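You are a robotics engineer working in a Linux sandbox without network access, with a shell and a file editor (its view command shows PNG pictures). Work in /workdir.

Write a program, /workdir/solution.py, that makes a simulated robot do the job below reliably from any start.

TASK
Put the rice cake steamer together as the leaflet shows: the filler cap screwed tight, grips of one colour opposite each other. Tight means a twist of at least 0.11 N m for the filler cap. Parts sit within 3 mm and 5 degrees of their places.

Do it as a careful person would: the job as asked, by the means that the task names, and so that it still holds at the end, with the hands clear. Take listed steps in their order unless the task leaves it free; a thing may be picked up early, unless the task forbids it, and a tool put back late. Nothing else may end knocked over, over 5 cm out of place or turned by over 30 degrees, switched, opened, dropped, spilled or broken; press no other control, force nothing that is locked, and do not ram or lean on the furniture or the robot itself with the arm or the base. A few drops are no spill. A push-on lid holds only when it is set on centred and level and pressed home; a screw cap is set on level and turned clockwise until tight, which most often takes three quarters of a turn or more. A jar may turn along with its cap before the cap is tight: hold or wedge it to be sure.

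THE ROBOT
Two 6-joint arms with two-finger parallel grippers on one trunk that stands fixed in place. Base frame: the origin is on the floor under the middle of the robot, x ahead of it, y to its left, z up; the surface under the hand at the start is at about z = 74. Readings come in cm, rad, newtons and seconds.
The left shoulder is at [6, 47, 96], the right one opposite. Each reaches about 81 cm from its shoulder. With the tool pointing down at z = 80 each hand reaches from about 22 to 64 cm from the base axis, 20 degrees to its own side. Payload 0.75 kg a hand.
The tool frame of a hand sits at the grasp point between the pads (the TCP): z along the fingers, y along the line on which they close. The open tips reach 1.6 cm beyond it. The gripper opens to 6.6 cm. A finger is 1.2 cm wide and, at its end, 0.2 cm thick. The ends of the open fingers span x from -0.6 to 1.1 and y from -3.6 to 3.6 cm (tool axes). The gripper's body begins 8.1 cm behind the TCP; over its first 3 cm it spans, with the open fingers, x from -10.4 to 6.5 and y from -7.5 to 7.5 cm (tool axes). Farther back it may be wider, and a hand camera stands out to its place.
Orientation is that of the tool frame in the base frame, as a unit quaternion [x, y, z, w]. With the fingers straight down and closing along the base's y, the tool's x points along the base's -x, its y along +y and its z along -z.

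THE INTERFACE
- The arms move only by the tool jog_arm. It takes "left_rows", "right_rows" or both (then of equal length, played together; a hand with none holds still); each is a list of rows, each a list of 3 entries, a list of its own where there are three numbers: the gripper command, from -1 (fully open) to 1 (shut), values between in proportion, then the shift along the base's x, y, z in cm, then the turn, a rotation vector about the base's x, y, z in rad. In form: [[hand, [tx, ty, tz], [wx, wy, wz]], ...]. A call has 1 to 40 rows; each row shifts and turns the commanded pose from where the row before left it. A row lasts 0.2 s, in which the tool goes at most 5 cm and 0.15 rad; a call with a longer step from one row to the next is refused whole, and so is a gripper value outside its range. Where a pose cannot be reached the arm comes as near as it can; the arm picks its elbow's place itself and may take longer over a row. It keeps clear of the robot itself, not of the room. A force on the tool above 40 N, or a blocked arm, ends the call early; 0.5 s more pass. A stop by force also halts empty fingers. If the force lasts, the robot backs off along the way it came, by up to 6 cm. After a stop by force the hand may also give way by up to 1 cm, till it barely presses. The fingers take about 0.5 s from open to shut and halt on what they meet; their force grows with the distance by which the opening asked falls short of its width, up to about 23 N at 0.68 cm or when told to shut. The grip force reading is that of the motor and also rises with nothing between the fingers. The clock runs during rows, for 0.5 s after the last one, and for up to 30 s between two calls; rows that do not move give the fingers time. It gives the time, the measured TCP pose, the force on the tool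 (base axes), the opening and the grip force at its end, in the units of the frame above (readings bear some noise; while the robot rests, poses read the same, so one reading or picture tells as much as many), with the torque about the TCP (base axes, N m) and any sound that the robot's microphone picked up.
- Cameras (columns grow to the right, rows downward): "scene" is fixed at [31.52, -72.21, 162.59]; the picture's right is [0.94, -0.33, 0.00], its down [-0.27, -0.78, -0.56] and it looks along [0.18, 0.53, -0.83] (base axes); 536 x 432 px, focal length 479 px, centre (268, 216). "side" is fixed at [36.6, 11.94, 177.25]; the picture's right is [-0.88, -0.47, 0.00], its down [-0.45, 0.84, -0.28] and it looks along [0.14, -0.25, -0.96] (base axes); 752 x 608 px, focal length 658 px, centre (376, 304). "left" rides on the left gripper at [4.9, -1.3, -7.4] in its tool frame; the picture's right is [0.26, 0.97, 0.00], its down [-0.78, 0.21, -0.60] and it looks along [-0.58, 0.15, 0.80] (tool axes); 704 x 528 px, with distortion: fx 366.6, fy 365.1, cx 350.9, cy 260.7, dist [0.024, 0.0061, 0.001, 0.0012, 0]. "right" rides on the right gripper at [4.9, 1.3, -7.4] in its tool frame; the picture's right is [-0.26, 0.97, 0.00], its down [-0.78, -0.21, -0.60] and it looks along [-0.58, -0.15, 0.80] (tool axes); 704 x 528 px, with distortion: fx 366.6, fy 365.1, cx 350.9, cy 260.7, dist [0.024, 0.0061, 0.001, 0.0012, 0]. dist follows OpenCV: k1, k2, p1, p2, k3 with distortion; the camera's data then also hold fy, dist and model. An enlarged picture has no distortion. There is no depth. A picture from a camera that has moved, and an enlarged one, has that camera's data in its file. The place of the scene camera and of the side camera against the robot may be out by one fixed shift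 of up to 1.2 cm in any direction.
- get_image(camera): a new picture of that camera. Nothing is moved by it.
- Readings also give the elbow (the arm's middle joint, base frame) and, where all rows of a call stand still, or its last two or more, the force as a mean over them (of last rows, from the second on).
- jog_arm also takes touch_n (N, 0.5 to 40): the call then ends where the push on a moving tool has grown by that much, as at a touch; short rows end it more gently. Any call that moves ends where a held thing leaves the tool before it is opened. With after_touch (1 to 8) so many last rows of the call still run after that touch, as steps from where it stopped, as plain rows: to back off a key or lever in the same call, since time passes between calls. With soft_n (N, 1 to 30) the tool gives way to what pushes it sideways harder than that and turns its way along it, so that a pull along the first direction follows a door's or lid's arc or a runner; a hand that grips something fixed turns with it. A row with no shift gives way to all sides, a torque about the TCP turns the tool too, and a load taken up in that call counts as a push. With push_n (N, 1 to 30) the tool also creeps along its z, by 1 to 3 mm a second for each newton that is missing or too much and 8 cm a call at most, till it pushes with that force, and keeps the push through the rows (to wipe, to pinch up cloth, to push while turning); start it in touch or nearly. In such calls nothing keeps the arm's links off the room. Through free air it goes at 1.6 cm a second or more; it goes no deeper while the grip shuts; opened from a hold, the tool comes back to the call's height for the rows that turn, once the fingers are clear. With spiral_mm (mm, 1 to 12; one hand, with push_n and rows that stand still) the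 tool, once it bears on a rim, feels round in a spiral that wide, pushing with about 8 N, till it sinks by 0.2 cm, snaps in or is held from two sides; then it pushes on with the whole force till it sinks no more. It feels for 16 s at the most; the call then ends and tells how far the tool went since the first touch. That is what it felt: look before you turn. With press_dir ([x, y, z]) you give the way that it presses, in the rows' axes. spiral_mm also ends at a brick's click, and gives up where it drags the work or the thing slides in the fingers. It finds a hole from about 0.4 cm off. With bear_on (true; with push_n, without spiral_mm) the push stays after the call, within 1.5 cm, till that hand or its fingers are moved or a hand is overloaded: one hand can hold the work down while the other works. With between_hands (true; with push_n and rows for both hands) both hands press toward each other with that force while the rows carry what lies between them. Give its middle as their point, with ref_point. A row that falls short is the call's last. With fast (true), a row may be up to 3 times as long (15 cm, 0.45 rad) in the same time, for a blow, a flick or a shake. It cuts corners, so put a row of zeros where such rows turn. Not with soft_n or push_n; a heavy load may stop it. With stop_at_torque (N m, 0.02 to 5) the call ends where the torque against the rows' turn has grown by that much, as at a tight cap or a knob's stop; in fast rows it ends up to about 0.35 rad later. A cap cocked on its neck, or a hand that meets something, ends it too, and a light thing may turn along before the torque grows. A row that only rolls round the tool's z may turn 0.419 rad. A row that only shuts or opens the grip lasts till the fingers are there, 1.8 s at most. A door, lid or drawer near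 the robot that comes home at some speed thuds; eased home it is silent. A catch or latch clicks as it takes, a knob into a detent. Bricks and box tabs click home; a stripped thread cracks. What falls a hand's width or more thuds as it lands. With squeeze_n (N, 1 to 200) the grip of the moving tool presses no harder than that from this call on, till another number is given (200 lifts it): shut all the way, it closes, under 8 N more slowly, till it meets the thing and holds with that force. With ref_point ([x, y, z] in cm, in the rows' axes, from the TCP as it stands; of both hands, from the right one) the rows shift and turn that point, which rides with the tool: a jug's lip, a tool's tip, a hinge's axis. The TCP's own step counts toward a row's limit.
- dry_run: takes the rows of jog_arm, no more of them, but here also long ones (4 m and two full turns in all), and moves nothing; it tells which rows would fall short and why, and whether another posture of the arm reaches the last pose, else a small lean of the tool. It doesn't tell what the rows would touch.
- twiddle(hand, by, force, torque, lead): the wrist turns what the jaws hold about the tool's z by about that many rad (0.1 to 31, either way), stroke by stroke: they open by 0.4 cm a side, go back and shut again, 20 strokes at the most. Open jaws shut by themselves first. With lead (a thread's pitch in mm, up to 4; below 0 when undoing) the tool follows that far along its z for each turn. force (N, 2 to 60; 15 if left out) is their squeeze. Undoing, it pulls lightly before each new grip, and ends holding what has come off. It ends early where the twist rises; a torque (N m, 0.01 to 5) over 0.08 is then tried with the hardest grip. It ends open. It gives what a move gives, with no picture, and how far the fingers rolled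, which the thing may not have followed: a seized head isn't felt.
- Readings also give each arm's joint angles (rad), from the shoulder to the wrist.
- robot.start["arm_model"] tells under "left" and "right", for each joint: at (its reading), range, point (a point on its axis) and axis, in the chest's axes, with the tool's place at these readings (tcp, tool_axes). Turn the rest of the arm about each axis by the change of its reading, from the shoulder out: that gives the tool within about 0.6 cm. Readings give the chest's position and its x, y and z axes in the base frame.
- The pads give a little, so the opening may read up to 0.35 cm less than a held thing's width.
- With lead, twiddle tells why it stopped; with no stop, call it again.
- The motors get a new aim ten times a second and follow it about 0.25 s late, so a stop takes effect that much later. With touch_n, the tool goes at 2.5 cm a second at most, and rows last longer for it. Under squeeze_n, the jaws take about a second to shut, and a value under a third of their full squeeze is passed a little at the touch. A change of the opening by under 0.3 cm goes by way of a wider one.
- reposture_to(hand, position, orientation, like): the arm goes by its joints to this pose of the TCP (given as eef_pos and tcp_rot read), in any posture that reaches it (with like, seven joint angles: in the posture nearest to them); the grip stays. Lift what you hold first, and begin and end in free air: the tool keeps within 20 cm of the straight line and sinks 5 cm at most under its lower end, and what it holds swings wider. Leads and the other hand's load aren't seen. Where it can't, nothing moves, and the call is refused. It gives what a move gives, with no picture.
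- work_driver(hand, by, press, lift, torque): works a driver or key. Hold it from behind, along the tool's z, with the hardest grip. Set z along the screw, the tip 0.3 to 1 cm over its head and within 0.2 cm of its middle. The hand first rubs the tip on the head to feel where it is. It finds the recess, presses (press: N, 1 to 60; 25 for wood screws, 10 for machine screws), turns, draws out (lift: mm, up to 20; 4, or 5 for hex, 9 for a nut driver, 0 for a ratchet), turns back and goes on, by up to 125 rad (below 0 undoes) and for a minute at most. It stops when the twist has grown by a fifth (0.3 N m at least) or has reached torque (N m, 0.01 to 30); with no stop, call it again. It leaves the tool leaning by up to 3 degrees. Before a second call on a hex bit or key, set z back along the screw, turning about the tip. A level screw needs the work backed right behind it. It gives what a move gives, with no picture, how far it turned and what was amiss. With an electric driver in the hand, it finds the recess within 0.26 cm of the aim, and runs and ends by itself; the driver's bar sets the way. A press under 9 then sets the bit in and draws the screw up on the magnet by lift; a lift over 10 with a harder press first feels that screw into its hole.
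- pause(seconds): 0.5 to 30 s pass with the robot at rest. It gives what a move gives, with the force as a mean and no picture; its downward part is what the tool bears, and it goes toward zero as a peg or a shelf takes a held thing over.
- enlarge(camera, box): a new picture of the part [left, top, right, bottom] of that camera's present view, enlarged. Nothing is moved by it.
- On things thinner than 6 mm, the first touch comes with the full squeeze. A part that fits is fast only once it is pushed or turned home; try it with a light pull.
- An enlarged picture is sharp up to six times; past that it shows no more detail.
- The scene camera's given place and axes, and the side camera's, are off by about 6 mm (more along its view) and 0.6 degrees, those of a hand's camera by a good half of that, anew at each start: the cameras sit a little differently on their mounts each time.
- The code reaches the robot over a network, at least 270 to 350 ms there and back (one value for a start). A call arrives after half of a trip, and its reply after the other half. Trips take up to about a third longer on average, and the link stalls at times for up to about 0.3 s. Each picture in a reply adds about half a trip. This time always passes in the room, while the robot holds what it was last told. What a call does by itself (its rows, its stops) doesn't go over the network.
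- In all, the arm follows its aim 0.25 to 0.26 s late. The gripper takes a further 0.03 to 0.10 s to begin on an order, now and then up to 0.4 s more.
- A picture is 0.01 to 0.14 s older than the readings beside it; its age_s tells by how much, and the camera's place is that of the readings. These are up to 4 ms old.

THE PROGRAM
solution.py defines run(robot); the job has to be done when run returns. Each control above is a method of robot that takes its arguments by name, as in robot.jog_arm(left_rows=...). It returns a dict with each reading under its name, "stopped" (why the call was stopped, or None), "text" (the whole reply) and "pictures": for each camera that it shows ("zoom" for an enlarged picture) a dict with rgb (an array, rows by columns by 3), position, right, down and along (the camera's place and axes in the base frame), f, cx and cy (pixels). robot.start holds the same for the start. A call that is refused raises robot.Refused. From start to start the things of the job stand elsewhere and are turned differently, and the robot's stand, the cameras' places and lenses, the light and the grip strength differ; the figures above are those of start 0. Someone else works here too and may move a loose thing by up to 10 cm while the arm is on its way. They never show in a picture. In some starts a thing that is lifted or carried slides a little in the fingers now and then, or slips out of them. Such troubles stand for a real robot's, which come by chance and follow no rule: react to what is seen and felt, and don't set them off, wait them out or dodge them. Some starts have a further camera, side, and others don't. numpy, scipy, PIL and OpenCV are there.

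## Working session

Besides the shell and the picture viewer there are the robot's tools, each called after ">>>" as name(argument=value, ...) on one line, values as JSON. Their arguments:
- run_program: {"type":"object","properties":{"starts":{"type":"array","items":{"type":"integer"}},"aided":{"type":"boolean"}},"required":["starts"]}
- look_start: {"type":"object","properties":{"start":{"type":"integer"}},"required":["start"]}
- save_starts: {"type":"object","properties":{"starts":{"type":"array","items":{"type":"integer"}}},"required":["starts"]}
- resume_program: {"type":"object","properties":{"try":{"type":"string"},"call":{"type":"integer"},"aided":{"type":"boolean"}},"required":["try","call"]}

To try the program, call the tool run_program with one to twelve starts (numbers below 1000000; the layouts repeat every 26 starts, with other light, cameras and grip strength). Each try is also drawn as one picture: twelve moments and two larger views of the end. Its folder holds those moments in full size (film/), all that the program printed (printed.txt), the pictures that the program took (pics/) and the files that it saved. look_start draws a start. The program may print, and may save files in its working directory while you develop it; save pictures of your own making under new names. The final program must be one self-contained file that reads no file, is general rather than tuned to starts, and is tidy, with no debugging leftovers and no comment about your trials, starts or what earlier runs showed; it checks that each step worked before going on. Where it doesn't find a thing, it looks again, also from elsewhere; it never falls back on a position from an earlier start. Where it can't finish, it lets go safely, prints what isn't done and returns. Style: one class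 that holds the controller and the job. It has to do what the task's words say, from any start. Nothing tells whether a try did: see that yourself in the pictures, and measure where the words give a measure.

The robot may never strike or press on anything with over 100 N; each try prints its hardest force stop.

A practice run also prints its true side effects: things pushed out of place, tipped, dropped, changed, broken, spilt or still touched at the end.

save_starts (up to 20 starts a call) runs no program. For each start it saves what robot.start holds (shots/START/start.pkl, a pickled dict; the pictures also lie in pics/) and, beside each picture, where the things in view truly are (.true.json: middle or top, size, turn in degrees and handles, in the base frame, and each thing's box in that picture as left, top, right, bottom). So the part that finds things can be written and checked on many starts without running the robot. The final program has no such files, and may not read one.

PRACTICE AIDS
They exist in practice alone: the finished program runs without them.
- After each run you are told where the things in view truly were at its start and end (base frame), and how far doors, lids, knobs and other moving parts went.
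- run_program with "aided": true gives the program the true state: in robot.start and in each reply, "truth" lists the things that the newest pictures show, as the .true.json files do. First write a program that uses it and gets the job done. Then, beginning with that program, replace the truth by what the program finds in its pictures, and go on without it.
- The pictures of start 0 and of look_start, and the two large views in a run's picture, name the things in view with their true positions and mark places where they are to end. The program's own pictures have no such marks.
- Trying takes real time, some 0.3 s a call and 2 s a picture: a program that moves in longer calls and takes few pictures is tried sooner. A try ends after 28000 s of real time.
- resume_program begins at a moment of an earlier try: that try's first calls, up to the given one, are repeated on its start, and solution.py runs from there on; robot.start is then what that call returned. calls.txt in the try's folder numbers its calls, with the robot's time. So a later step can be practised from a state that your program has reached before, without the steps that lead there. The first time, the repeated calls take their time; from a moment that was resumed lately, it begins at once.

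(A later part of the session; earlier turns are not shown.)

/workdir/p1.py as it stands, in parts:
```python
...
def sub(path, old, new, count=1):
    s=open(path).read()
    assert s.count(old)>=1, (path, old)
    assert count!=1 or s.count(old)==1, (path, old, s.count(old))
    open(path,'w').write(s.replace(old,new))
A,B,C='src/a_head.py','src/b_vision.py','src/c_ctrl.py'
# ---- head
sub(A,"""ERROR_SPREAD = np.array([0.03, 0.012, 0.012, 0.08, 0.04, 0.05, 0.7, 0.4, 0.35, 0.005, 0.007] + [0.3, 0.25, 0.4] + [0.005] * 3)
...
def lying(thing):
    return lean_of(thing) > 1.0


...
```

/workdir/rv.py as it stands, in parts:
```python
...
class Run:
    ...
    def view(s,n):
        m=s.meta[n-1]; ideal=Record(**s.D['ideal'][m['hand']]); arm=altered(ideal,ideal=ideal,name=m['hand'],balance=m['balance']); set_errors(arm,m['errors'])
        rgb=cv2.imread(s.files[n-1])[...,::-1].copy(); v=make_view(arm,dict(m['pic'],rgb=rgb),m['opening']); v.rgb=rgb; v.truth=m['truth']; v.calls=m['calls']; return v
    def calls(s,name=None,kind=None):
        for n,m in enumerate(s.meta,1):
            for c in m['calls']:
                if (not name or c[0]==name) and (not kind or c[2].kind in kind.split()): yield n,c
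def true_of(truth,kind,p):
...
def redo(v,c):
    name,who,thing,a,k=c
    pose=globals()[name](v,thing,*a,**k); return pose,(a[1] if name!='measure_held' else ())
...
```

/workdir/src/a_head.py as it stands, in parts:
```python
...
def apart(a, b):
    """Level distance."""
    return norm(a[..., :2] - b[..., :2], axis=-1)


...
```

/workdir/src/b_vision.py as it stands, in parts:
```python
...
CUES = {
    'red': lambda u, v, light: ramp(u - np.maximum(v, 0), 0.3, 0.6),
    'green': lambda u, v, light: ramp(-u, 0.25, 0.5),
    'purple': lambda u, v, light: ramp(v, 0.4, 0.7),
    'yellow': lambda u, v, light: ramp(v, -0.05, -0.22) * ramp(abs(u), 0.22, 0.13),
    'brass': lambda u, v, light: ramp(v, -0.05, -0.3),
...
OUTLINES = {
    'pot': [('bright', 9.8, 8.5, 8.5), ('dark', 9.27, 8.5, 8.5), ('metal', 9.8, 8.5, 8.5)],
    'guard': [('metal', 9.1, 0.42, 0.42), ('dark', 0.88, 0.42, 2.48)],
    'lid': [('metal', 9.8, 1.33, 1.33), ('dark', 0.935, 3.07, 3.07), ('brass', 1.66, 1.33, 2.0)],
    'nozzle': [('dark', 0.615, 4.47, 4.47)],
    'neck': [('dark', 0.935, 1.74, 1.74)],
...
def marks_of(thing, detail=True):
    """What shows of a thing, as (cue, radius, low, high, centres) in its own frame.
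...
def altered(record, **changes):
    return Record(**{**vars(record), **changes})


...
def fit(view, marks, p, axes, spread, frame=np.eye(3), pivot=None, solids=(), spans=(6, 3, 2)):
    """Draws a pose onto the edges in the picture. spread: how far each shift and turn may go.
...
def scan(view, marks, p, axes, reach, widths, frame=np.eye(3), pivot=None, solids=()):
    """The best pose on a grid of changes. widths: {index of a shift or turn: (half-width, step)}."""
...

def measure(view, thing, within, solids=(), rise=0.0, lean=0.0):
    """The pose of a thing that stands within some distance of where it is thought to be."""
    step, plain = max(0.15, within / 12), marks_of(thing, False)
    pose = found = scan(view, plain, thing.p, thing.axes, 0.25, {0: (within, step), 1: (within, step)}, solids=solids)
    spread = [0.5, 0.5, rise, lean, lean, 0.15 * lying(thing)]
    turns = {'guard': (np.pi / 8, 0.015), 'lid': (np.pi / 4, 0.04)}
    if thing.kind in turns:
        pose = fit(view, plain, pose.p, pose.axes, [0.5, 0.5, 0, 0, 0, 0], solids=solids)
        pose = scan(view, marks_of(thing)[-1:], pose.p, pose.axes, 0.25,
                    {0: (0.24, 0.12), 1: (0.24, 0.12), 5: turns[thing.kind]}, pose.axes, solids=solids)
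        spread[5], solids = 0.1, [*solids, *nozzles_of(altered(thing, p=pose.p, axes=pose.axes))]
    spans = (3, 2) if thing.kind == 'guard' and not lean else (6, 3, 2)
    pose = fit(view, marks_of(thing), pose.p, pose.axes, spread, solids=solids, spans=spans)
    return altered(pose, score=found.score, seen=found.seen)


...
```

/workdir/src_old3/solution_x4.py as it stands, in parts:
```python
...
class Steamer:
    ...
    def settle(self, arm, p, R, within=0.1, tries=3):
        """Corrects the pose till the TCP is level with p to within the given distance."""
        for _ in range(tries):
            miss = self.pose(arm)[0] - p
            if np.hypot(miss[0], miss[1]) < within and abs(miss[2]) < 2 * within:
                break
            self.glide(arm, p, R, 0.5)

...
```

```bash
cd /workdir && sed -n 1,20p runs/020_start208/log.txt | cut -c1-200; sed -n 175,193p runs/020_start208/log.txt | cut -c1-200; python rv.py 020_start208 117 118; cat rv.py
```

```text
160 SURVEY [ 35.44 -80.    77.35  50.  ] real 370
160    left (-1.85 -8.79 0.06 14.38 37.91 19.33) (0.48 -0.33 -0.01) (-0.30 -0.14 0.09) (0.90 1.01 1.10)
160    right (33.25 2.16 -4.61 -103.96 -23.98 -57.12) (-0.62 0.11 0.15) (0.51 -0.01 -0.66) (0.86 1.00 1.16)
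160    cap  (43.36 -14.10 74.00) err (-0.24 -0.30 0.05)
160    grip green (41.91 21.59 74.00) err (-0.29 -0.11 0.05)
160    grip green (50.18 -1.17 74.00) err (-0.22 -0.17 0.05)
160    grip purple (44.54 -28.70 74.00) err (-0.06 -0.30 0.05)
160    grip purple (54.88 22.15 74.00) err (-0.32 -0.25 0.05)
160    tube  (45.42 -43.82 75.20) err (-0.08 -0.32 0.00)
160    tube  (46.47 -49.69 75.20) err (-0.03 -0.29 0.00)
160    tube  (47.48 -55.61 75.20) err (-0.02 -0.31 0.00)
160    tube  (44.38 -37.92 75.20) err (-0.12 -0.32 0.00)
160    pot  (65.55 -18.66 74.00) err (-0.15 -0.26 0.05)
160    lid  (66.95 6.39 74.00) err (-0.15 -0.11 0.00)
160    guard  (74.99 -48.35 74.00) err (-0.01 -0.35 0.00)
160    seal  (40.84 -22.27 74.00) err (-0.16 -0.27 0.00)
160    seal  (50.61 -24.33 74.00) err (-0.19 -0.33 0.00)
160    seal  (43.29 -1.18 74.00) err (-0.21 -0.18 0.00)
160    seal  (43.72 9.69 74.00) err (-0.28 -0.21 0.00)
160 -- call 71
877   open 3.68
888   #106 held sight_guide seal (42.76 -71.86 89.36) chg (-0.03 0.01 0.02) err (-0.03 -0.46 0.26) lean 0.9/0.0 sh 1.00 n 49 
888   #106 see sight_guide nozzle (42.32 -75.29 82.83) chg (0.30 -0.07 0.00) err (0.21 -0.58 0.00) lean 0.0/0.0 sh 1.00 n 23 sc 1.00 seen 1.00
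892   #107 held enter seal (42.27 -75.31 88.62) chg (-0.00 -0.00 0.00) err (-0.03 -0.51 0.22) lean 0.1/1.0 sh 0.98 n 48 
897   steer True from (-0.05 -0.02 0.97) to (-0.05 0.01 -0.02) 5s rot 0.6 F [-4.1, 2.3, 0.7] true (42.30 -74.80 87.40) tilt 1.0
910   wiggle from (-0.05 0.01 1.33) to (0.01 0.00 0.01) F [0.7, -3.4, 2.5] true (42.30 -74.80 86.00) 1
910   #108 held enter seal (42.29 -75.30 86.28) chg (0.01 0.00 -0.01) err (-0.01 -0.50 0.28) lean 0.5/1.0 sh 0.69 n 34 
910   ENTER seal True
916   steer True from (0.02 -0.01 0.62) to (0.08 -0.07 0.23) 3s rot 0.3 F [-0.8, -1.4, 14.2] true (42.30 -74.80 82.90) tilt 0.0
926   #110 see inspect lid (47.05 -72.24 81.50) chg (0.34 -0.44 0.00) err (0.15 -0.54 0.00) lean 0.0/0.0 sh 0.40 n 49 sc 0.60 seen 0.44
926   #110 see inspect lid (47.04 -72.25 81.50) chg (0.33 -0.45 0.00) err (0.14 -0.55 0.00) lean 0.0/0.0 sh 0.39 n 48 sc 0.58 seen 0.44
926   #110 seated inspect seal (42.06 -75.21 84.19) chg (0.03 0.01 1.36) err (-0.34 0.09 1.29) lean 0.0/0.0 sh 0.24 n 8 
929   #111 see inspect lid (47.07 -72.38 81.50) chg (0.36 -0.58 0.00) err (0.17 -0.68 0.00) lean 0.0/0.0 sh 0.49 n 69 sc 0.49 seen 0.59
929   #111 seated inspect seal (42.53 -75.99 82.89) chg (-0.01 0.00 0.06) err (0.13 -0.69 -0.01) lean 0.0/0.0 sh 1.00 n 34 
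929 -- call 414
929 INSTALL right seal (43.72 9.69 74.00) > (43.46 -67.85 82.83) tilt 28 swing 0 0 effort 9.0
936   #112 see confirm seal (43.66 9.66 74.00) chg (-0.06 -0.04 0.00) err (-0.34 -0.24 0.00) lean 0.0/0.0 sh 0.57 n 36 sc 0.62 seen 1.00
939   #113 see confirm seal (43.03 9.40 74.00) chg (-0.63 -0.26 0.00) err (-0.97 -0.50 0.00) lean 0.0/0.0 sh 0.34 n 21 sc 0.73 seen 1.00
939 SETBACK RuntimeError('the seal is not where it was') []
117 measure confirm seal [43.66  9.66 74.  ] 0.6
118 measure confirm seal [42.95  9.54 74.  ] 0.26
exec(open('src/a_head.py').read()+open('src/b_vision.py').read())
import pickle,glob,sys,time
np.set_printoptions(precision=2,suppress=True,linewidth=220)
NAMES={'steamer pot':'pot','splash guard':'guard','steamer lid':'lid','filler cap':'cap','rubber seal':'seal','bamboo tube':'tube','woven grip':'grip'}
class Run:
    def __init__(s,d):
        s.d=d; s.D=pickle.load(open(f'runs/{d}/meta.pkl','rb')); s.meta=s.D['meta']
        s.files=sorted((f for f in glob.glob(f'runs/{d}/pics/*.png') if not f.split('/')[-1].startswith('000_') and f.endswith(('left.png','right.png'))),key=lambda f:int(f.split('/')[-1].split('_')[0]))
        assert len(s.files)>=len(s.meta),(len(s.files),len(s.meta))
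    def view(s,n):
        m=s.meta[n-1]; ideal=Record(**s.D['ideal'][m['hand']]); arm=altered(ideal,ideal=ideal,name=m['hand'],balance=m['balance']); set_errors(arm,m['errors'])
        rgb=cv2.imread(s.files[n-1])[...,::-1].copy(); v=make_view(arm,dict(m['pic'],rgb=rgb),m['opening']); v.rgb=rgb; v.truth=m['truth']; v.calls=m['calls']; return v
    def calls(s,name=None,kind=None):
        for n,m in enumerate(s.meta,1):
            for c in m['calls']:
                if (not name or c[0]==name) and (not kind or c[2].kind in kind.split()): yield n,c
def true_of(truth,kind,p):
    base={'nozzle':'lid','neck':'lid'}.get(kind,kind)
    c=[t for t in truth if NAMES.get(t['name'])==base]
    if not c: return np.full(3,np.nan),np.nan
    h=UP*SHAPES[base].height/2; t=min(c,key=lambda t:norm(np.array(t['centre'])-h-p)); f=np.array(t['centre'])-h
    if kind=='neck': f=f+LID_PLATE*UP
    if kind=='nozzle':
        N=f+ring(NOZZLE_CIRCLE,LID_PLATE,4,np.radians(t['yaw']+45)); f=N[apart(N,p).argmin()]
    return f,t['tilt']
def overlay(v,thing,pose,solids=(),scale=1):
    im=np.clip(v.rgb*np.float32(v.arm.balance)*(150/np.percentile(v.rgb,70)),0,255).astype(np.uint8); im=cv2.resize(im,None,fx=scale,fy=scale,interpolation=cv2.INTER_CUBIC)
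    point,normal,pixel,hit=edges(v,marks_of(thing),pose.p,pose.axes,2,solids); at=project(v,pose.p+point@pose.axes.T); good=hit&(abs(((at-pixel)*normal).sum(1))<1.2)
    for u,g in zip(at,good): cv2.circle(im,tuple(np.round((u+.5)*scale-.5).astype(int)),1,(0,255,0) if g else (255,0,0),-1)
    return im[...,::-1]
def redo(v,c):
    name,who,thing,a,k=c
    pose=globals()[name](v,thing,*a,**k); return pose,(a[1] if name!='measure_held' else ())
def sheet(ims,cols=2,out='tmp/m1.png'):
    while len(ims)%cols: ims.append(0*ims[0])
    cv2.imwrite(out,np.vstack([np.hstack(ims[k:k+cols]) for k in range(0,len(ims),cols)]))
if __name__=='__main__':
    ims=[]
    for a in sys.argv[1:]:
        if '_' in a: R=Run(a); continue
        v=R.view(int(a))
        if v.calls:
            c=v.calls[-1]; pose,S=redo(v,c); im=overlay(v,c[2],pose,S).copy(); print(a,c[0],c[1],c[2].kind,pose.p,round(pose.share,2))
        else: im=v.rgb[...,::-1].copy()
        cv2.putText(im,f'{R.d} #{a}',(5,15),0,.5,(0,255,255)); ims.append(im)
    sheet(ims)
```

View /workdir/tmp/m1.png

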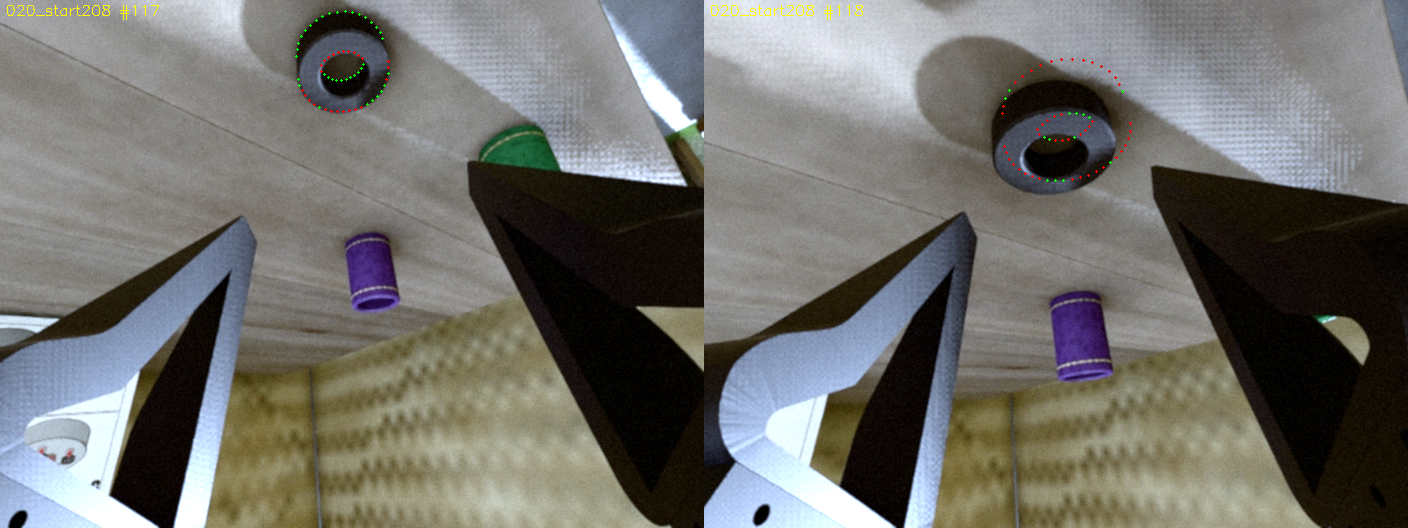

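```bash
cd /workdir && cat t4.py; python t4.py 020_start202 336 349 seal | cut -c1-200; python t4.py 020_start202 438 456 lid 1| cut -c1-220
```

```text
import pickle,sys,numpy as np
np.set_printoptions(precision=2,suppress=True,linewidth=200)
D=pickle.load(open(f'runs/{sys.argv[1]}/meta.pkl','rb'))
for r in D['trace']:
    if float(sys.argv[2])<=r['t']<=float(sys.argv[3]):
        print(r['t'],r['arm'],r['who'],r['pose'][0],'F',r['F'],[t for t in r['truth'] if sys.argv[4] in t[0]])
        if len(sys.argv)>5: print(np.cumsum([s[0] for s in r['steps']],0))
338.0 right follow [ 38.22 -25.68  77.89] F [6.1, 2.9, -3.1] [('rubber seal', [39.5, 11.9, 74.6], 0), ('rubber seal', [46.9, -13.6, 74.6], 0), ('rubber seal', [38.3, -25.9, 76.7], 1), ('rubber seal', 
340.1 right follow [ 38.22 -25.49  76.23] F [2.1, 1.3, 2.7] [('rubber seal', [39.5, 11.9, 74.6], 0), ('rubber seal', [46.9, -13.6, 74.6], 0), ('rubber seal', [38.3, -25.7, 75.0], 2), ('rubber seal', [
341.5 right steer [ 38.35 -25.63  75.9 ] F [-0.4, -0.3, 3.1] [('rubber seal', [39.5, 11.9, 74.6], 0), ('rubber seal', [46.9, -13.6, 74.6], 0), ('rubber seal', [38.5, -25.8, 74.7], 2), ('rubber seal', 
343.0 right steer [ 38.38 -25.65  75.78] F [-4.6, -2.0, 12.2] [('rubber seal', [39.5, 11.9, 74.6], 0), ('rubber seal', [46.9, -13.6, 74.6], 0), ('rubber seal', [38.5, -25.8, 74.6], 1), ('rubber seal',
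344.4 right steer [ 38.42 -25.64  75.73] F [-7.9, -6.4, 19.1] [('rubber seal', [39.5, 11.9, 74.6], 0), ('rubber seal', [46.9, -13.6, 74.6], 0), ('rubber seal', [38.5, -25.8, 74.6], 0), ('rubber seal',
345.5 right set_fingers [ 38.49 -25.69  75.73] F [1.2, 2.2, 4.8] [('rubber seal', [39.5, 11.9, 74.6], 0), ('rubber seal', [46.9, -13.6, 74.6], 0), ('rubber seal', [38.5, -25.8, 74.6], 0), ('rubber sea
346.6 right set_fingers [ 38.39 -25.53  75.72] F [-2.4, 0.7, 2.1] [('rubber seal', [39.5, 11.9, 74.6], 0), ('rubber seal', [46.9, -13.6, 74.6], 0), ('rubber seal', [38.5, -25.8, 74.6], 0), ('rubber se
348.8 right follow [ 38.32 -25.55  79.53] F [0.0, -1.5, -4.8] [('rubber seal', [39.5, 11.9, 74.6], 0), ('rubber seal', [46.9, -13.6, 74.6], 0), ('rubber seal', [38.5, -25.8, 74.6], 0), ('rubber seal',
438.3 left steer [69.61 16.46 78.64] F [-15.2, 4.7, 3.0] [('steamer lid', [70.2, 16.0, 76.9], 0)]
[[-0.04  0.12 -0.26]
 [-0.09  0.24 -0.52]
 [-0.09  0.24 -0.52]]
439.8 left steer [69.7  16.56 78.38] F [-5.6, 2.2, 3.9] [('steamer lid', [70.2, 16.0, 76.9], 0)]
[[-0.01 -0.09 -0.2 ]
 [-0.02 -0.17 -0.4 ]
 [-0.02 -0.17 -0.4 ]]
441.2 left steer [69.69 16.45 78.14] F [-4.8, 1.9, 2.8] [('steamer lid', [70.2, 16.0, 76.9], 0)]
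[[-0.05 -0.02 -0.15]
 [-0.1  -0.04 -0.29]
 [-0.1  -0.04 -0.29]]
442.5 left set_fingers [69.69 16.43 78.12] F [-9.1, 3.9, 4.4] [('steamer lid', [70.2, 16.0, 76.9], 0)]
[[0. 0. 0.]]
444.5 left follow [69.35 16.5  79.54] F [17.1, -7.0, -7.7] [('steamer lid', [69.8, 16.1, 78.3], 0)]
[[ 0.4  -0.21  3.19]
 [ 0.36 -0.19  3.81]
 [ 0.32 -0.17  4.43]
 [ 0.28 -0.16  5.04]
 [ 0.27 -0.15  5.35]
 [ 0.27 -0.15  5.35]]
446.8 left follow [67.92 16.69 78.28] F [-12.2, 4.2, -0.8] [('steamer lid', [68.3, 16.3, 77.1], 0)]
[[ -0.21   0.01   2.04]
 [ -0.02  -0.06   4.7 ]
 [ -1.17  -0.52   4.05]
 [ -3.08  -1.61   3.92]
 [ -4.98  -2.7    3.79]
 [ -6.88  -3.8    3.68]
 [ -8.78  -4.89   3.58]
 [-10.68  -5.98   3.48]
 [-12.58  -7.08   3.4 ]
 [-14.48  -8.17   3.32]
 [-16.38  -9.27   3.25]
 [-18.28 -10.36   3.19]
 [-20.18 -11.46   3.14]
 [-22.22 -12.58   3.06]
 [-24.11 -13.67   3.03]
 [-26.01 -14.75   3.01]
 [-27.91 -15.84   2.99]
 [-29.81 -16.92   2.98]
 [-31.71 -18.01   2.98]
 [-32.66 -18.55   2.98]
 [-32.78 -18.21  -0.99]
 [-32.41 -18.65  -1.91]
 [-32.41 -18.65  -1.91]]
449.1 left follow [67.77 16.86 79.6 ] F [16.7, -5.8, -7.0] [('steamer lid', [68.1, 16.5, 78.4], 0)]
[[ 0.07 -0.03  1.65]
 [ 0.03 -0.01  2.26]
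 [-0.    0.01  2.88]
 [-0.04  0.02  3.5 ]
 [-0.06  0.03  3.81]
 [-0.06  0.03  3.81]]
454.6 left follow [37.45 -1.83 81.38] F [-2.7, 3.0, 1.0] [('steamer lid', [37.7, -2.4, 80.1], 6)]
[[ -0.12   0.05   1.97]
 [  0.08  -0.03   4.63]
 [ -1.07  -0.57   3.99]
 [ -2.88  -1.68   3.87]
 [ -4.69  -2.79   3.75]
 [ -6.51  -3.9    3.64]
 [ -8.32  -5.02   3.54]
 [-10.13  -6.13   3.45]
 [-11.94  -7.25   3.37]
 [-13.75  -8.37   3.3 ]
 [-15.55  -9.49   3.24]
 [-17.36 -10.61   3.18]
 [-19.17 -11.72   3.14]
 [-20.98 -12.84   3.1 ]
 [-22.78 -13.96   3.08]
 [-24.73 -15.09   3.03]
 [-26.54 -16.21   3.02]
 [-28.35 -17.32   3.02]
 [-30.16 -18.43   3.03]
 [-31.06 -18.99   3.04]
 [-31.18 -18.65  -0.94]
 [-30.81 -19.1   -1.85]
 [-30.81 -19.1   -1.85]]
```

```bash
cd /workdir && for r in 200 201 204 205 207 211; do echo "== $r"; grep -B4 -A1 "SETBACK" runs/020_start$r/log.txt | cut -c1-200; grep "  found" runs/020_start$r/log.txt; done; echo == 110; grep -v "see recognise" runs/019_start110/log.txt | head -75 | cut -c1-220
```

```text
== 200
826 -- call 346
826 INSTALL right seal (34.64 3.96 74.00) > (56.31 -33.23 82.83) tilt 10 swing 0 48 effort 7.3
836   #97 see confirm seal (34.74 4.00 74.00) chg (0.09 0.04 0.00) err (0.04 0.10 0.00) lean 0.0/0.0 sh 0.97 n 65 sc 0.84 seen 1.00
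839   #98 see confirm seal (33.99 3.25 74.00) chg (-0.75 -0.75 0.00) err (-1.41 -5.75 0.00) lean 0.0/0.0 sh 0.00 n 0 sc 0.01 seen 1.00
839 SETBACK RuntimeError('the seal is not where it was') []
843 -- call 353
476   found (57.57 -2.78 74.00) (array([57.6, -2.8, 74. ]), 0)
859   found (35.53 9.02 74.00) (array([35.4,  9. , 74. ]), 0)
== 201
395 HOP left lid (65.84 11.33 74.00) > (50.41 -6.11 74.00) tilt 36 swing 0 0 effort 6.3
404   #63 see confirm lid (65.85 11.36 74.00) chg (0.01 0.03 0.00) err (-0.15 -0.04 0.00) lean 0.0/0.0 sh 0.90 n 139 sc 0.73 seen 0.65
407   #64 see confirm lid (65.79 11.39 74.00) chg (-0.06 0.03 0.00) err (-0.21 -0.01 0.00) lean 0.0/0.0 sh 0.84 n 114 sc 0.67 seen 0.71
416   steer True from (-0.05 -0.07 0.91) to (-0.00 0.20 -0.43) 7s rot 0.6 F [-3.1, 2.3, 1.7] 
417 SETBACK RuntimeError('the fingers missed the lid') []
421 -- call 203
431   found (67.95 10.32 74.00) (array([68. , 10.4, 74. ]), 0)
== 204
1430 -- call 689
1430 INSTALL right grip (46.73 3.30 74.00) > (63.97 -46.70 84.53) tilt 20 swing 0 36 effort 9.6
1437   #168 see confirm grip (46.71 3.25 74.00) chg (-0.02 -0.05 0.00) err (-0.09 0.25 0.05) lean 0.0/0.0 sh 0.93 n 87 sc 0.96 seen 0.87
1440   #169 see confirm grip (47.46 4.00 74.00) chg (0.75 0.75 0.00) err (-7.44 5.50 0.05) lean 0.0/0.0 sh 0.00 n 0 sc 0.02 seen 1.00
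1440 SETBACK RuntimeError('the grip is not where it was') []
1444 -- call 695
503   found (46.76 -12.92 74.00) (array([ 46.8, -13.1,  74. ]), 0)
1460   found (54.78 -1.23 74.00) (array([54.9 , -1.5 , 73.95]), 0)
== 205
215   #37 see confirm pot (64.53 -24.46 74.00) chg (-0.02 0.02 0.00) err (-0.27 -0.06 0.05) lean 0.0/0.0 sh 0.87 n 147 sc 0.87 seen 0.60
215 INSTALL right guard (69.82 -45.15 74.00) > (64.55 -24.48 78.60) tilt 20 swing 0 0 effort 6.6
218   #38 see confirm guard (69.81 -45.15 74.00) chg (-0.01 -0.00 0.00) err (-0.19 -0.05 0.00) lean 0.0/0.0 sh 1.00 n 478 sc 0.99 seen 0.74
222   #39 see confirm guard (70.48 -45.57 74.00) chg (0.67 -0.42 0.00) err (6.78 5.73 0.00) lean 0.0/0.0 sh 0.04 n 20 sc 0.16 seen 0.63
222 SETBACK RuntimeError('the guard is not where it was') []
227 -- call 89
237   found (63.50 -51.36 74.00) (array([ 63.7, -51.3,  74. ]), 0)
== 207
1599 -- call 753
1599 HOP left grip (64.24 31.39 74.00) > (34.06 -1.91 74.00) tilt 10 swing 0 0 effort 3.9
1609   #193 see confirm grip (64.36 31.51 74.00) chg (0.12 0.11 0.00) err (-0.04 0.01 0.05) lean 0.0/0.0 sh 0.85 n 93 sc 0.97 seen 1.00
1612   #194 see confirm grip (63.61 30.91 74.00) chg (-0.75 -0.60 0.00) err (3.21 -4.99 0.05) lean 0.0/0.0 sh 0.00 n 0 sc 0.02 seen 1.00
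1612 SETBACK RuntimeError('the grip is not where it was') []
1616 -- call 760
1626   found (60.29 35.92 74.00) (array([60.4 , 35.9 , 73.95]), 0)
== 211
272   steer True from (-0.16 0.00 0.72) to (-0.03 0.03 -0.20) 4s rot 0.4 F [-2.8, -1.2, 3.0] 
276   #45 held pick guard (55.03 -33.36 76.70) chg (0.08 -0.04 -0.03) err (-0.07 -0.07 0.00) lean 0.3/1.0 sh 0.94 n 271 
276   open 1.66
279   jog right STOP stopped in row 9 (right hand): the held thing left the tool; the commanded pose is now the roll -0.02 (54.85 -32.37 88.90) F [4.1, 1.9, 0.9] tau -0.00 open 0.0
279 SETBACK RuntimeError('the guard has left the fingers') []
283 -- call 119
--
845 -- call 376
845 INSTALL right seal (65.60 -19.31 74.00) > (51.49 -32.87 82.83) tilt 28 swing 0 -24 effort 8.8
849   #105 see confirm seal (65.57 -19.26 74.00) chg (-0.03 0.04 0.00) err (-0.13 -0.06 0.00) lean 0.0/0.0 sh 0.80 n 52 sc 0.75 seen 1.00
852   #106 see confirm seal (64.95 -19.19 74.00) chg (-0.62 0.08 0.00) err (-0.75 0.01 0.00) lean 0.0/0.0 sh 0.36 n 22 sc 0.77 seen 1.00
852 SETBACK RuntimeError('the seal is not where it was') []
857 -- call 382
292   found (54.92 -33.42 74.00) (array([ 55. , -33.3,  74. ]), 0)
867   found (65.62 -19.26 74.00) (array([ 65.7, -19.2,  74. ]), 0)
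== 110
251 -- call 97
251 SEARCH guard (55.70 -17.24 74.00)
261   found (57.22 -26.37 78.32) (array([ 57.5, -26.9,  78.1]), 28)
261 -- call 103
261 HOP right guard (57.22 -26.37 78.32) > (57.44 -34.08 74.00) tilt 0 swing 72 0 effort 3.4
272   #4 see confirm guard (57.23 -26.37 78.28) chg (0.01 -0.00 -0.05) err (-0.16 -0.07 0.03) lean 28.1/28.0 sh 0.98 n 406 sc 1.00 seen 0.58
276   #5 see confirm guard (57.24 -26.37 78.24) chg (0.01 0.00 -0.03) err (-0.14 -0.07 -0.01) lean 28.1/28.0 sh 0.92 n 340 sc 0.97 seen 0.63
283   steer True from (-0.05 -0.06 0.69) to (-0.06 0.01 0.03) 3s rot 0.3 F [-0.8, -0.9, 2.5] 
287   #6 held pick guard (57.08 -26.30 83.85) chg (-0.06 -0.09 -0.04) err (-0.16 -0.00 -0.00) lean 27.9/28.0 sh 0.80 n 177 
287   open 1.69
293   #7 held put_down guard (57.63 -34.05 76.77) chg (-0.01 -0.02 0.00) err (-0.17 -0.05 0.07) lean 0.2/1.0 sh 0.87 n 192 
298   steer True from (0.05 -0.08 0.68) to (-0.06 -0.01 0.05) 3s rot 0.3 F [0.9, -0.5, 7.5] true (57.60 -34.00 74.00) tilt 0.0
303   #8 see put_down guard (57.41 -34.11 74.00) chg (-0.03 -0.02 0.00) err (-0.19 -0.11 0.00) lean 0.0/0.0 sh 0.93 n 439 sc 1.00 seen 0.71
303 -- call 122
308   #9 see confirm pot (54.43 -8.91 74.00) chg (0.01 -0.01 0.00) err (-0.17 -0.11 0.05) lean 0.0/0.0 sh 0.99 n 158 sc 0.98 seen 0.57
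308 INSTALL right guard (57.41 -34.11 74.00) > (54.42 -8.90 78.60) tilt 20 swing 0 0 effort 6.6
312   #10 see confirm guard (57.41 -34.10 74.00) chg (0.00 0.01 0.00) err (-0.19 -0.10 0.00) lean 0.0/0.0 sh 0.98 n 445 sc 1.00 seen 0.72
316   #11 see confirm guard (57.45 -34.11 74.00) chg (0.04 -0.02 0.00) err (-0.15 -0.11 0.00) lean 0.0/0.0 sh 0.87 n 332 sc 1.00 seen 0.63
322   steer True from (0.00 0.06 0.90) to (0.01 -0.07 -0.04) 3s rot 0.1 F [2.2, 0.7, 2.5] 
326 SETBACK RuntimeError('the guard has left the fingers') []
330 -- call 135
330 SEARCH guard (57.49 -34.09 74.00)
340   found (57.32 -34.26 74.00) (array([ 57.5, -34.2,  74. ]), 0)
340 -- call 141
349   #15 see confirm pot (54.43 -8.92 74.00) chg (-0.00 -0.01 0.00) err (-0.17 -0.12 0.05) lean 0.0/0.0 sh 0.99 n 156 sc 1.00 seen 0.55
349 INSTALL right guard (57.32 -34.26 74.00) > (54.43 -8.91 78.60) tilt 10 swing 0 0 effort 7.5
353   #16 see confirm guard (57.29 -34.26 74.00) chg (-0.03 -0.00 0.00) err (-0.21 -0.06 0.00) lean 0.0/0.0 sh 0.98 n 488 sc 1.00 seen 0.72
357   #17 see confirm guard (57.32 -34.30 74.00) chg (0.03 -0.04 0.00) err (-0.18 -0.10 0.00) lean 0.0/0.0 sh 0.90 n 351 sc 1.00 seen 0.61
365   steer True from (0.00 0.00 0.94) to (-0.04 0.06 -0.15) 4s rot 0.4 F [-0.8, -0.3, 2.6] 
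368   #18 held pick guard (57.14 -34.23 76.40) chg (-0.06 0.01 0.02) err (-0.16 -0.13 0.10) lean 0.2/0.0 sh 0.90 n 204 
368   open 1.68
374   #19 held enter guard (54.49 -8.95 85.56) chg (0.01 -0.00 -0.00) err (-0.11 -0.05 0.06) lean 0.3/0.0 sh 0.93 n 210 
378   #20 held enter guard (54.28 -8.88 83.61) chg (-0.00 -0.00 0.00) err (-0.11 -0.08 0.01) lean 0.4/0.0 sh 0.93 n 210 
385   steer True from (-0.15 0.04 0.76) to (0.04 0.08 -0.20) 7s rot 0.2 F [-4.7, -3.3, 0.2] true (54.60 -8.70 82.70) tilt 0.0
397   wiggle from (0.04 0.08 1.15) to (0.11 0.01 -0.10) F [-2.0, -0.3, 0.0] true (54.70 -8.80 81.40) 5
397   #21 held enter guard (54.58 -8.80 81.43) chg (0.06 0.10 -0.00) err (-0.19 -0.08 0.02) lean 4.9/5.0 sh 0.84 n 192 
397   ENTER guard False
401   #22 held enter guard (53.54 -9.62 85.36) chg (-0.00 -0.01 0.00) err (-0.16 -0.03 -0.04) lean 0.6/1.0 sh 0.88 n 203 
405   #23 held enter guard (53.37 -9.83 82.62) chg (-0.00 -0.01 0.01) err (-0.11 -0.11 0.02) lean 1.2/1.0 sh 0.92 n 211 
412   steer True from (-1.06 -0.91 -0.23) to (0.08 -0.03 -0.26) 7s rot 3.6 F [3.4, 2.0, 0.1] true (54.60 -8.90 82.60) tilt 3.0
424   wiggle from (0.08 -0.03 1.09) to (-0.13 -0.06 -0.35) F [1.0, 0.9, -1.5] true (54.40 -8.90 81.20) 6
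424   #24 held enter guard (54.37 -8.92 81.19) chg (0.08 0.01 0.02) err (-0.15 -0.09 -0.02) lean 6.1/6.0 sh 0.90 n 201 
424   ENTER guard False
429   #25 held enter guard (52.36 -10.56 85.70) chg (-0.00 0.01 -0.01) err (-0.15 -0.07 -0.00) lean 0.4/1.0 sh 0.91 n 203 
435   #26 held enter guard (52.34 -10.49 83.44) chg (-0.00 0.00 -0.00) err (-0.14 -0.07 0.04) lean 1.1/1.0 sh 0.94 n 211 
443   steer True from (-2.09 -1.56 0.59) to (-0.39 0.08 -0.41) 8s rot 5.7 F [5.4, 5.6, 2.8] true (54.10 -8.80 82.50) tilt 1.0
453   wiggle from (-0.39 0.08 0.94) to (0.11 -0.08 0.50) F [1.5, 1.8, 1.6] true (54.60 -8.90 82.00) 3
459   wiggle from (0.11 -0.08 0.50) to (-0.12 -0.28 -0.92) F [-1.9, -1.3, -0.8] true (54.40 -9.10 80.60) 3
459   #27 held enter guard (54.16 -9.26 80.61) chg (-0.12 -0.06 -0.01) err (-0.18 -0.01 0.00) lean 3.4/3.0 sh 0.89 n 202 
459   ENTER guard False
462 SETBACK RuntimeError('the guard does not go in') []
470   #28 held put_down guard (57.44 -33.86 76.56) chg (-0.01 -0.01 0.01) err (-0.17 -0.06 0.06) lean 0.6/1.0 sh 0.92 n 208 
480   steer True from (0.17 0.01 0.90) to (0.03 -0.03 0.06) 8s rot 0.8 F [-0.1, -0.2, 7.3] true (57.70 -34.00 74.00) tilt 0.0
485   #29 see put_down guard (57.45 -34.19 74.00) chg (0.01 -0.11 0.00) err (-0.15 -0.09 0.00) lean 0.0/0.0 sh 0.89 n 418 sc 1.00 seen 0.67
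489 -- call 210
492   #30 see confirm pot (54.18 -9.19 74.00) chg (-0.25 -0.27 0.00) err (-0.12 -0.09 0.05) lean 0.0/0.0 sh 0.98 n 156 sc 0.98 seen 0.57
492 INSTALL right guard (57.45 -34.19 74.00) > (54.43 -8.92 78.60) tilt 20 swing 0 0 effort 6.6
496   #31 see confirm guard (57.42 -34.17 74.00) chg (-0.02 0.02 0.00) err (-0.18 -0.07 0.00) lean 0.0/0.0 sh 0.98 n 436 sc 1.00 seen 0.74
500   #32 see confirm guard (57.46 -34.19 74.00) chg (0.04 -0.02 0.00) err (-0.14 -0.09 0.00) lean 0.0/0.0 sh 0.89 n 346 sc 1.00 seen 0.61
506   steer True from (-0.03 -0.04 0.75) to (-0.02 0.02 -0.07) 3s rot 0.6 F [0.4, -0.7, 3.5] 
510   #33 held pick guard (57.50 -33.92 76.54) chg (-0.07 0.01 -0.03) err (-0.20 -0.12 0.04) lean 0.1/0.0 sh 0.89 n 221 
510   open 1.68
516   #34 held enter guard (54.05 -9.31 85.53) chg (0.00 -0.00 0.00) err (-0.16 -0.11 0.03) lean 0.3/0.0 sh 0.92 n 228 
520   #35 held enter guard (54.15 -9.11 83.89) chg (0.00 -0.00 0.00) err (-0.15 -0.11 -0.01) lean 0.3/0.0 sh 0.92 n 228 
526   steer True from (-0.03 0.09 1.04) to (-0.05 0.05 -0.09) 7s rot 0.2 F [1.7, 0.3, 1.9] true (54.30 -9.00 82.80) tilt 0.0
539   wiggle from (-0.05 0.05 1.26) to (-0.10 -0.14 -0.13) F [-0.1, 0.9, 1.3] true (54.30 -9.20 81.40) 0
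539   #36 held enter guard (54.08 -9.30 81.43) chg (-0.00 -0.00 0.00) err (-0.21 -0.10 0.03) lean 0.4/0.0 sh 0.93 n 230 
539   ENTER guard True
545   steer True from (-0.01 -0.15 0.65) to (-0.14 -0.04 -0.06) 3s rot 0.3 F [-6.6, -5.0, 3.5] true (54.10 -9.20 78.60) tilt 0.0
554   #38 see inspect pot (54.06 -9.33 74.00) chg (-0.12 -0.14 0.00) err (-0.14 -0.13 0.05) lean 0.0/0.0 sh 0.88 n 166 sc 0.86 seen 0.66
554   #38 seated inspect guard (53.96 -9.32 78.60) chg (-0.10 0.01 -0.00) err (-0.13 -0.12 -0.00) lean 0.2/0.0 sh 0.92 n 602 sc 0.62 seen 0.86
554 -- call 243
554 DRAG right (54.06 -9.33 74.00) > (54.24 -39.28 74.00) cost 2.0
558   #39 see drag pot (54.09 -9.30 74.00) chg (0.03 0.03 0.00) err (-0.11 -0.10 0.05) lean 0.0/0.0 sh 0.92 n 220 sc 0.89 seen 0.85
580   #40 see drag pot (53.68 -38.65 74.00) chg (-0.56 0.64 0.00) err (-0.12 -0.05 0.05) lean 0.0/0.0 sh 0.93 n 219 sc 0.85 seen 0.84
```

```bash
cd /workdir && grep -v "see recognise" runs/019_start110/log.txt | sed -n 76,112p | cut -c1-220; python t4.py 020_start201 404 422 lid 1 | cut -c1-200
```

```text
580 -- call 252
580 HOP left lid (61.40 23.01 74.00) > (55.44 -0.08 74.00) tilt 28 swing -12 0 effort 6.6
586   #41 see confirm lid (61.38 23.02 74.00) chg (-0.02 0.01 0.00) err (-0.12 -0.08 0.00) lean 0.0/0.0 sh 0.89 n 148 sc 0.79 seen 0.68
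590   #42 see confirm lid (61.39 23.01 74.00) chg (0.01 -0.01 0.00) err (-0.11 -0.09 0.00) lean 0.0/0.0 sh 0.85 n 112 sc 0.78 seen 0.68
598   steer True from (-0.19 -0.06 0.69) to (-0.02 0.02 -0.12) 6s rot 1.5 F [-0.4, -0.2, 2.1] 
601   #43 held pick lid (61.26 23.16 76.10) chg (-0.02 0.06 0.00) err (-0.13 -0.04 0.00) lean 0.2/0.0 sh 0.80 n 65 
601   open 2.34
607   #44 held put_down lid (55.37 0.12 76.32) chg (-0.00 0.00 -0.00) err (-0.13 -0.11 0.02) lean 0.6/1.0 sh 0.80 n 66 
614   steer True from (-0.25 0.12 0.63) to (0.09 -0.05 0.07) 4s rot 0.8 F [2.0, -2.4, 1.6] true (55.70 0.00 74.00) tilt 0.0
619   #45 see put_down lid (55.56 -0.08 74.00) chg (0.12 0.01 0.00) err (-0.14 -0.08 0.00) lean 0.0/0.0 sh 0.92 n 98 sc 0.87 seen 0.42
619 -- call 275
622   #46 see confirm pot (53.70 -38.62 74.00) chg (0.02 0.03 0.00) err (-0.10 -0.02 0.05) lean 0.0/0.0 sh 1.00 n 151 sc 0.95 seen 0.55
622 INSTALL right lid (55.56 -0.08 74.00) > (53.68 -38.65 81.50) tilt 28 swing 0 0 effort 6.9
632   #47 see confirm lid (55.52 -0.08 74.00) chg (-0.03 -0.00 0.00) err (-0.18 -0.08 0.00) lean 0.0/0.0 sh 0.87 n 143 sc 0.80 seen 0.69
636   #48 see confirm lid (55.53 -0.10 74.00) chg (0.01 -0.03 0.00) err (-0.17 -0.10 0.00) lean 0.0/0.0 sh 0.76 n 100 sc 0.74 seen 0.70
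641   steer True from (-0.16 0.14 0.67) to (-0.06 -0.03 -0.13) 3s rot 0.3 F [-5.1, -4.5, 2.0] 
644   #49 held pick lid (55.35 -0.03 75.75) chg (0.13 0.13 -0.07) err (-0.15 -0.04 -0.05) lean 0.2/0.0 sh 0.85 n 58 
644   open 2.35
647   jog right STOP stopped in row 7 (right hand): the arm was blocked; the commanded pose is now the measured roll 0.01 (54.43 -1.00 82.69) F [1.3, 1.0, -1.8] tau -0.03 open 2.35
647 SETBACK RuntimeError('the right arm was stopped: stopped in row 7 (right hand): the arm was blocked; the commanded pose is now the measured one') []
652   #50 held put_down lid (53.15 -14.05 76.18) chg (-0.03 -0.00 0.00) err (-0.15 -0.04 -0.02) lean 0.1/0.0 sh 0.86 n 76 
662   steer True from (0.02 0.08 1.13) to (0.02 -0.02 0.01) 7s rot 0.2 F [-2.4, -1.6, 3.2] true (53.60 -14.00 74.00) tilt 0.0
668   #51 see put_down lid (53.46 -14.03 74.00) chg (0.02 0.05 0.00) err (-0.14 -0.03 0.00) lean 0.0/0.0 sh 0.92 n 145 sc 0.80 seen 0.64
672 -- call 304
675   #52 see confirm pot (53.69 -38.65 74.00) chg (-0.01 -0.03 0.00) err (-0.11 -0.05 0.05) lean 0.0/0.0 sh 0.97 n 150 sc 0.92 seen 0.57
675 INSTALL right lid (53.46 -14.03 74.00) > (53.70 -38.62 81.50) tilt 10 swing 0 0 effort 4.9
679   #53 see confirm lid (53.44 -14.06 74.00) chg (-0.02 -0.03 0.00) err (-0.16 -0.06 0.00) lean 0.0/0.0 sh 0.94 n 170 sc 0.90 seen 0.77
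682   #54 see confirm lid (53.47 -14.06 74.00) chg (0.03 -0.00 0.00) err (-0.13 -0.06 0.00) lean 0.0/0.0 sh 0.89 n 106 sc 0.77 seen 0.70
689   steer True from (0.01 -0.07 0.89) to (-0.10 -0.01 -0.10) 5s rot 0.2 F [-2.0, -2.2, 2.0] 
693 SETBACK RuntimeError('the lid has left the fingers') []
696 -- call 318
696 SEARCH lid (53.40 -14.07 74.00)
706   found (53.18 -14.14 74.00) (array([ 53.3, -14.1,  74. ]), 0)
706 -- call 324
711   #58 see confirm pot (53.65 -38.66 74.00) chg (-0.04 -0.01 0.00) err (-0.15 -0.06 0.05) lean 0.0/0.0 sh 0.93 n 148 sc 0.89 seen 0.57
711 INSTALL right lid (53.18 -14.14 74.00) > (53.69 -38.65 81.50) tilt 0 swing 36 0 effort 4.9
716   #59 see confirm lid (53.17 -14.16 74.00) chg (-0.01 -0.03 0.00) err (-0.13 -0.06 0.00) lean 0.0/0.0 sh 0.98 n 159 sc 0.97 seen 0.76
404.3 left follow [64.03 12.44 86.3 ] F [-9.5, 5.9, -0.8] [('steamer lid', [66.0, 11.4, 76.9], 0)]
[[  1.63  -1.26  -0.85]
 [  3.49  -3.19  -1.89]
 [  5.32  -5.18  -2.93]
 [  7.16  -7.15  -3.97]
 [  8.98  -9.13  -5.  ]
 [ 10.8  -11.09  -6.03]
 [ 12.62 -13.05  -7.05]
 [ 14.43 -15.    -8.07]
 [ 16.24 -16.96  -9.09]
 [ 18.06 -18.9  -10.1 ]
 [ 19.86 -20.85 -11.11]
 [ 21.67 -22.78 -12.11]
 [ 23.47 -24.71 -13.11]
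 [ 25.28 -26.63 -14.1 ]
 [ 27.08 -28.56 -15.09]
 [ 28.88 -30.47 -16.07]
 [ 29.78 -31.42 -16.56]
 [ 29.78 -31.42 -16.56]]
407.1 left follow [65.36 11.62 80.42] F [-10.5, 6.0, 2.1] [('steamer lid', [66.0, 11.4, 76.9], 0)]
[[ 0.13 -0.2  -0.49]
 [ 0.59 -0.11 -1.62]
 [ 0.87 -0.3  -2.76]
 [ 1.19 -0.42 -3.9 ]
 [ 1.47 -0.61 -5.03]
 [ 1.64 -0.65 -5.6 ]
 [ 1.64 -0.65 -5.6 ]]
409.1 left follow [65.34 11.56 79.04] F [0.3, -0.2, 1.7] [('steamer lid', [66.0, 11.4, 76.9], 0)]
[[-0.34  0.17 -1.31]
 [-0.29  0.21 -2.01]
 [-0.29  0.21 -2.01]]
410.5 left steer [65.36 11.71 78.52] F [-1.3, 0.7, 2.5] [('steamer lid', [66.0, 11.4, 76.9], 0)]
[[ 0.03  0.04 -0.22]
 [ 0.06  0.09 -0.45]
 [ 0.06  0.09 -0.45]]
411.9 left steer [65.35 11.74 78.15] F [-0.6, 0.6, 2.7] [('steamer lid', [66.0, 11.4, 76.9], 0)]
[[-0.06 -0.16 -0.19]
 [-0.12 -0.32 -0.39]
 [-0.12 -0.32 -0.39]]
413.2 left steer [65.26 11.73 77.79] F [-12.1, 7.1, 2.2] [('steamer lid', [66.0, 11.4, 76.9], 0)]
[[ 0.01 -0.06 -0.01]
 [ 0.03 -0.12 -0.02]
 [ 0.03 -0.12 -0.02]]
414.6 left steer [65.44 11.48 77.89] F [-0.3, 0.0, 2.4] [('steamer lid', [66.0, 11.4, 76.9], 0)]
[[0.14 0.08 0.  ]
 [0.27 0.15 0.01]
 [0.27 0.15 0.01]]
416.0 left steer [65.39 11.83 77.7 ] F [-3.1, 2.3, 1.7] [('steamer lid', [66.0, 11.4, 76.9], 0)]
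[[-0.12 -0.   -0.04]
 [-0.25 -0.01 -0.08]
 [-0.25 -0.01 -0.08]]
417.2 left set_fingers [65.29 11.73 77.67] F [-5.1, 3.9, 1.6] [('steamer lid', [68.0, 10.4, 76.9], 0)]
[[0. 0. 0.]]
418.4 left set_fingers [65.25 11.69 77.67] F [-9.0, 5.6, 2.6] [('steamer lid', [68.0, 10.4, 76.9], 0)]
[[0. 0. 0.]]
420.6 left follow [65.33 11.66 82.03] F [0.1, 1.7, -3.2] [('steamer lid', [68.0, 10.4, 76.9], 0)]
[[ 0.3  -0.23  3.23]
 [ 0.26 -0.2   4.03]
 [ 0.22 -0.17  4.82]
 [ 0.17 -0.14  5.6 ]
 [ 0.46 -0.3   7.08]
 [ 0.44 -0.28  7.48]
 [ 0.44 -0.28  7.48]]
```

```bash
cd /workdir && cp -r src src_old8 && python - <<'E'
exec(open('p1.py').read().split('# ---- head')[0])
sub(B,'''def measure(view, thing, within, solids=(), rise=0.0, lean=0.0):
    """The pose of a thing that stands within some distance of where it is thought to be."""
    step, plain = max(0.15, within / 12), marks_of(thing, False)
    pose = found = scan(view, plain, thing.p, thing.axes, 0.25, {0: (within, step), 1: (within, step)}, solids=solids)
    spread = [0.5, 0.5, rise, lean, lean, 0.15 * lying(thing)]
    turns = {'guard': (np.pi / 8, 0.015), 'lid': (np.pi / 4, 0.04)}
    if thing.kind in turns:
        pose = fit(view, plain, pose.p, pose.axes, [0.5, 0.5, 0, 0, 0, 0], solids=solids)
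''','''def settle(view, thing, pose, solids, rise, lean):
    """Makes a thing's rough pose exact; for a disc, also how it is turned."""
    spread = [0.5, 0.5, rise, lean, lean, 0.15 * lying(thing)]
    turns = {'guard': (np.pi / 8, 0.015), 'lid': (np.pi / 4, 0.04)}
    if thing.kind in turns:
        pose = fit(view, marks_of(thing, False), pose.p, pose.axes, [0.5, 0.5, 0, 0, 0, 0], solids=solids)
''')
sub(B,'''    pose = fit(view, marks_of(thing), pose.p, pose.axes, spread, solids=solids, spans=spans)
    return altered(pose, score=found.score, seen=found.seen)
''','''    return fit(view, marks_of(thing), pose.p, pose.axes, spread, solids=solids, spans=spans)


def measure(view, thing, within, solids=(), rise=0.0, lean=0.0):
    """The pose of a thing that stands within some distance of where it is thought to be."""
    widths = dict.fromkeys((0, 1), (within, max(0.15, within / 12)))
    found = scan(view, marks_of(thing, False), thing.p, thing.axes, 0.25, widths, solids=solids)
    pose = settle(view, thing, found, solids, rise, lean)
    if pose.share < 0.7:  # a shadow or a glare may have led the scan astray
        pose = max(pose, settle(view, thing, thing, solids, rise, lean), key=lambda pose: pose.count)
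    return altered(pose, score=found.score, seen=found.seen)
''')
E
cat > s1.py <<'E'
exec(open('rv.py').read().split("if __name__")[0])
runs=sorted(d.split('/')[-1] for d in glob.glob('runs/018_*')+glob.glob('runs/020_*'))
V=[]
for r in runs:
    R=Run(r)
    for n,c in R.calls('measure','seal'):
        if c[1] in('confirm','put_down'):
            v=R.view(n); f,_=true_of(v.truth,'seal',c[2].p)
            if apart(f,c[2].p)<1.2: v.rgb=None; V.append((r,n,v,c,f))
print(len(V))
m=CUES['metal']
OUTLINES['seal']=[('rubber',)+o[1:] for o in OUTLINES['seal']]
for name,f in (('dark',CUES['dark']),('metal.5',lambda u,v,l:-l/.55+.5*m(u,v,l)),('metal1',lambda u,v,l:-l/.55+m(u,v,l)),('lin',lambda u,v,l:-l/.55+(v-u)/.3),('lin.2',lambda u,v,l:-l/.55+(v-u)/.2)):
    CUES['rubber']=f; O=[]
    for r,n,v,c,t in V:
        p,_=redo(v,c); O.append((p.share,p.score,apart(p.p,c[2].p),apart(p.p,t)))
    O=np.array(O); print(name,'share',np.percentile(O[:,0],[0,1,3,10,50]),'score',np.percentile(O[:,1],[0,1,3,10,50]),'chg',np.percentile(O[:,2],[50,90,99,100]),'err',np.percentile(O[:,3],[50,90,99,100]),[(V[k][0][-3:],V[k][1],round(O[k,0],2)) for k in np.argsort(O[:,0])[:6]],flush=True)
E
time python s1.py
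```

```text
346
dark share [0.51 0.51 0.57 0.65 0.84] score [0.5  0.6  0.63 0.67 0.78] chg [0.04 0.15 0.37 0.47] err [0.17 0.33 0.47 0.56] [('204', 115, np.float64(0.51)), ('208', 123, np.float64(0.51)), ('208', 138, np.float64(0.51)), ('208', 118, np.float64(0.51)), ('208', 143, np.float64(0.51)), ('208', 148, np.float64(0.53))]
metal.5 share [0.51 0.53 0.57 0.65 0.84] score [0.55 0.63 0.66 0.69 0.78] chg [0.04 0.15 0.37 0.47] err [0.17 0.33 0.46 0.56] [('204', 115, np.float64(0.51)), ('208', 148, np.float64(0.51)), ('208', 138, np.float64(0.51)), ('208', 123, np.float64(0.53)), ('208', 133, np.float64(0.53)), ('208', 143, np.float64(0.54))]
metal1 share [0.51 0.57 0.59 0.66 0.84] score [0.62 0.64 0.66 0.69 0.79] chg [0.04 0.15 0.37 0.47] err [0.17 0.33 0.46 0.56] [('204', 115, np.float64(0.51)), ('208', 143, np.float64(0.54)), ('209', 89, np.float64(0.55)), ('203', 109, np.float64(0.57)), ('208', 113, np.float64(0.58)), ('208', 118, np.float64(0.58))]
lin share [0.54 0.59 0.64 0.71 0.88] score [0.68 0.76 0.82 0.89 0.98] chg [0.04 0.16 0.38 0.47] err [0.18 0.33 0.46 0.55] [('204', 115, np.float64(0.54)), ('205', 62, np.float64(0.56)), ('208', 118, np.float64(0.58)), ('208', 128, np.float64(0.59)), ('208', 143, np.float64(0.59)), ('208', 138, np.float64(0.61))]
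lin.2 share [0.29 0.37 0.42 0.56 0.71] score [0.41 0.5  0.59 0.71 0.93] chg [0.06 0.18 0.4  0.54] err [0.17 0.35 0.45 0.55] [('205', 61, np.float64(0.29)), ('210', 105, np.float64(0.33)), ('205', 56, np.float64(0.34)), ('205', 62, np.float64(0.35)), ('205', 114, np.float64(0.38)), ('205', 57, np.float64(0.38))]
real	1m30.230s
user	1m27.986s
sys	0m2.059s
```

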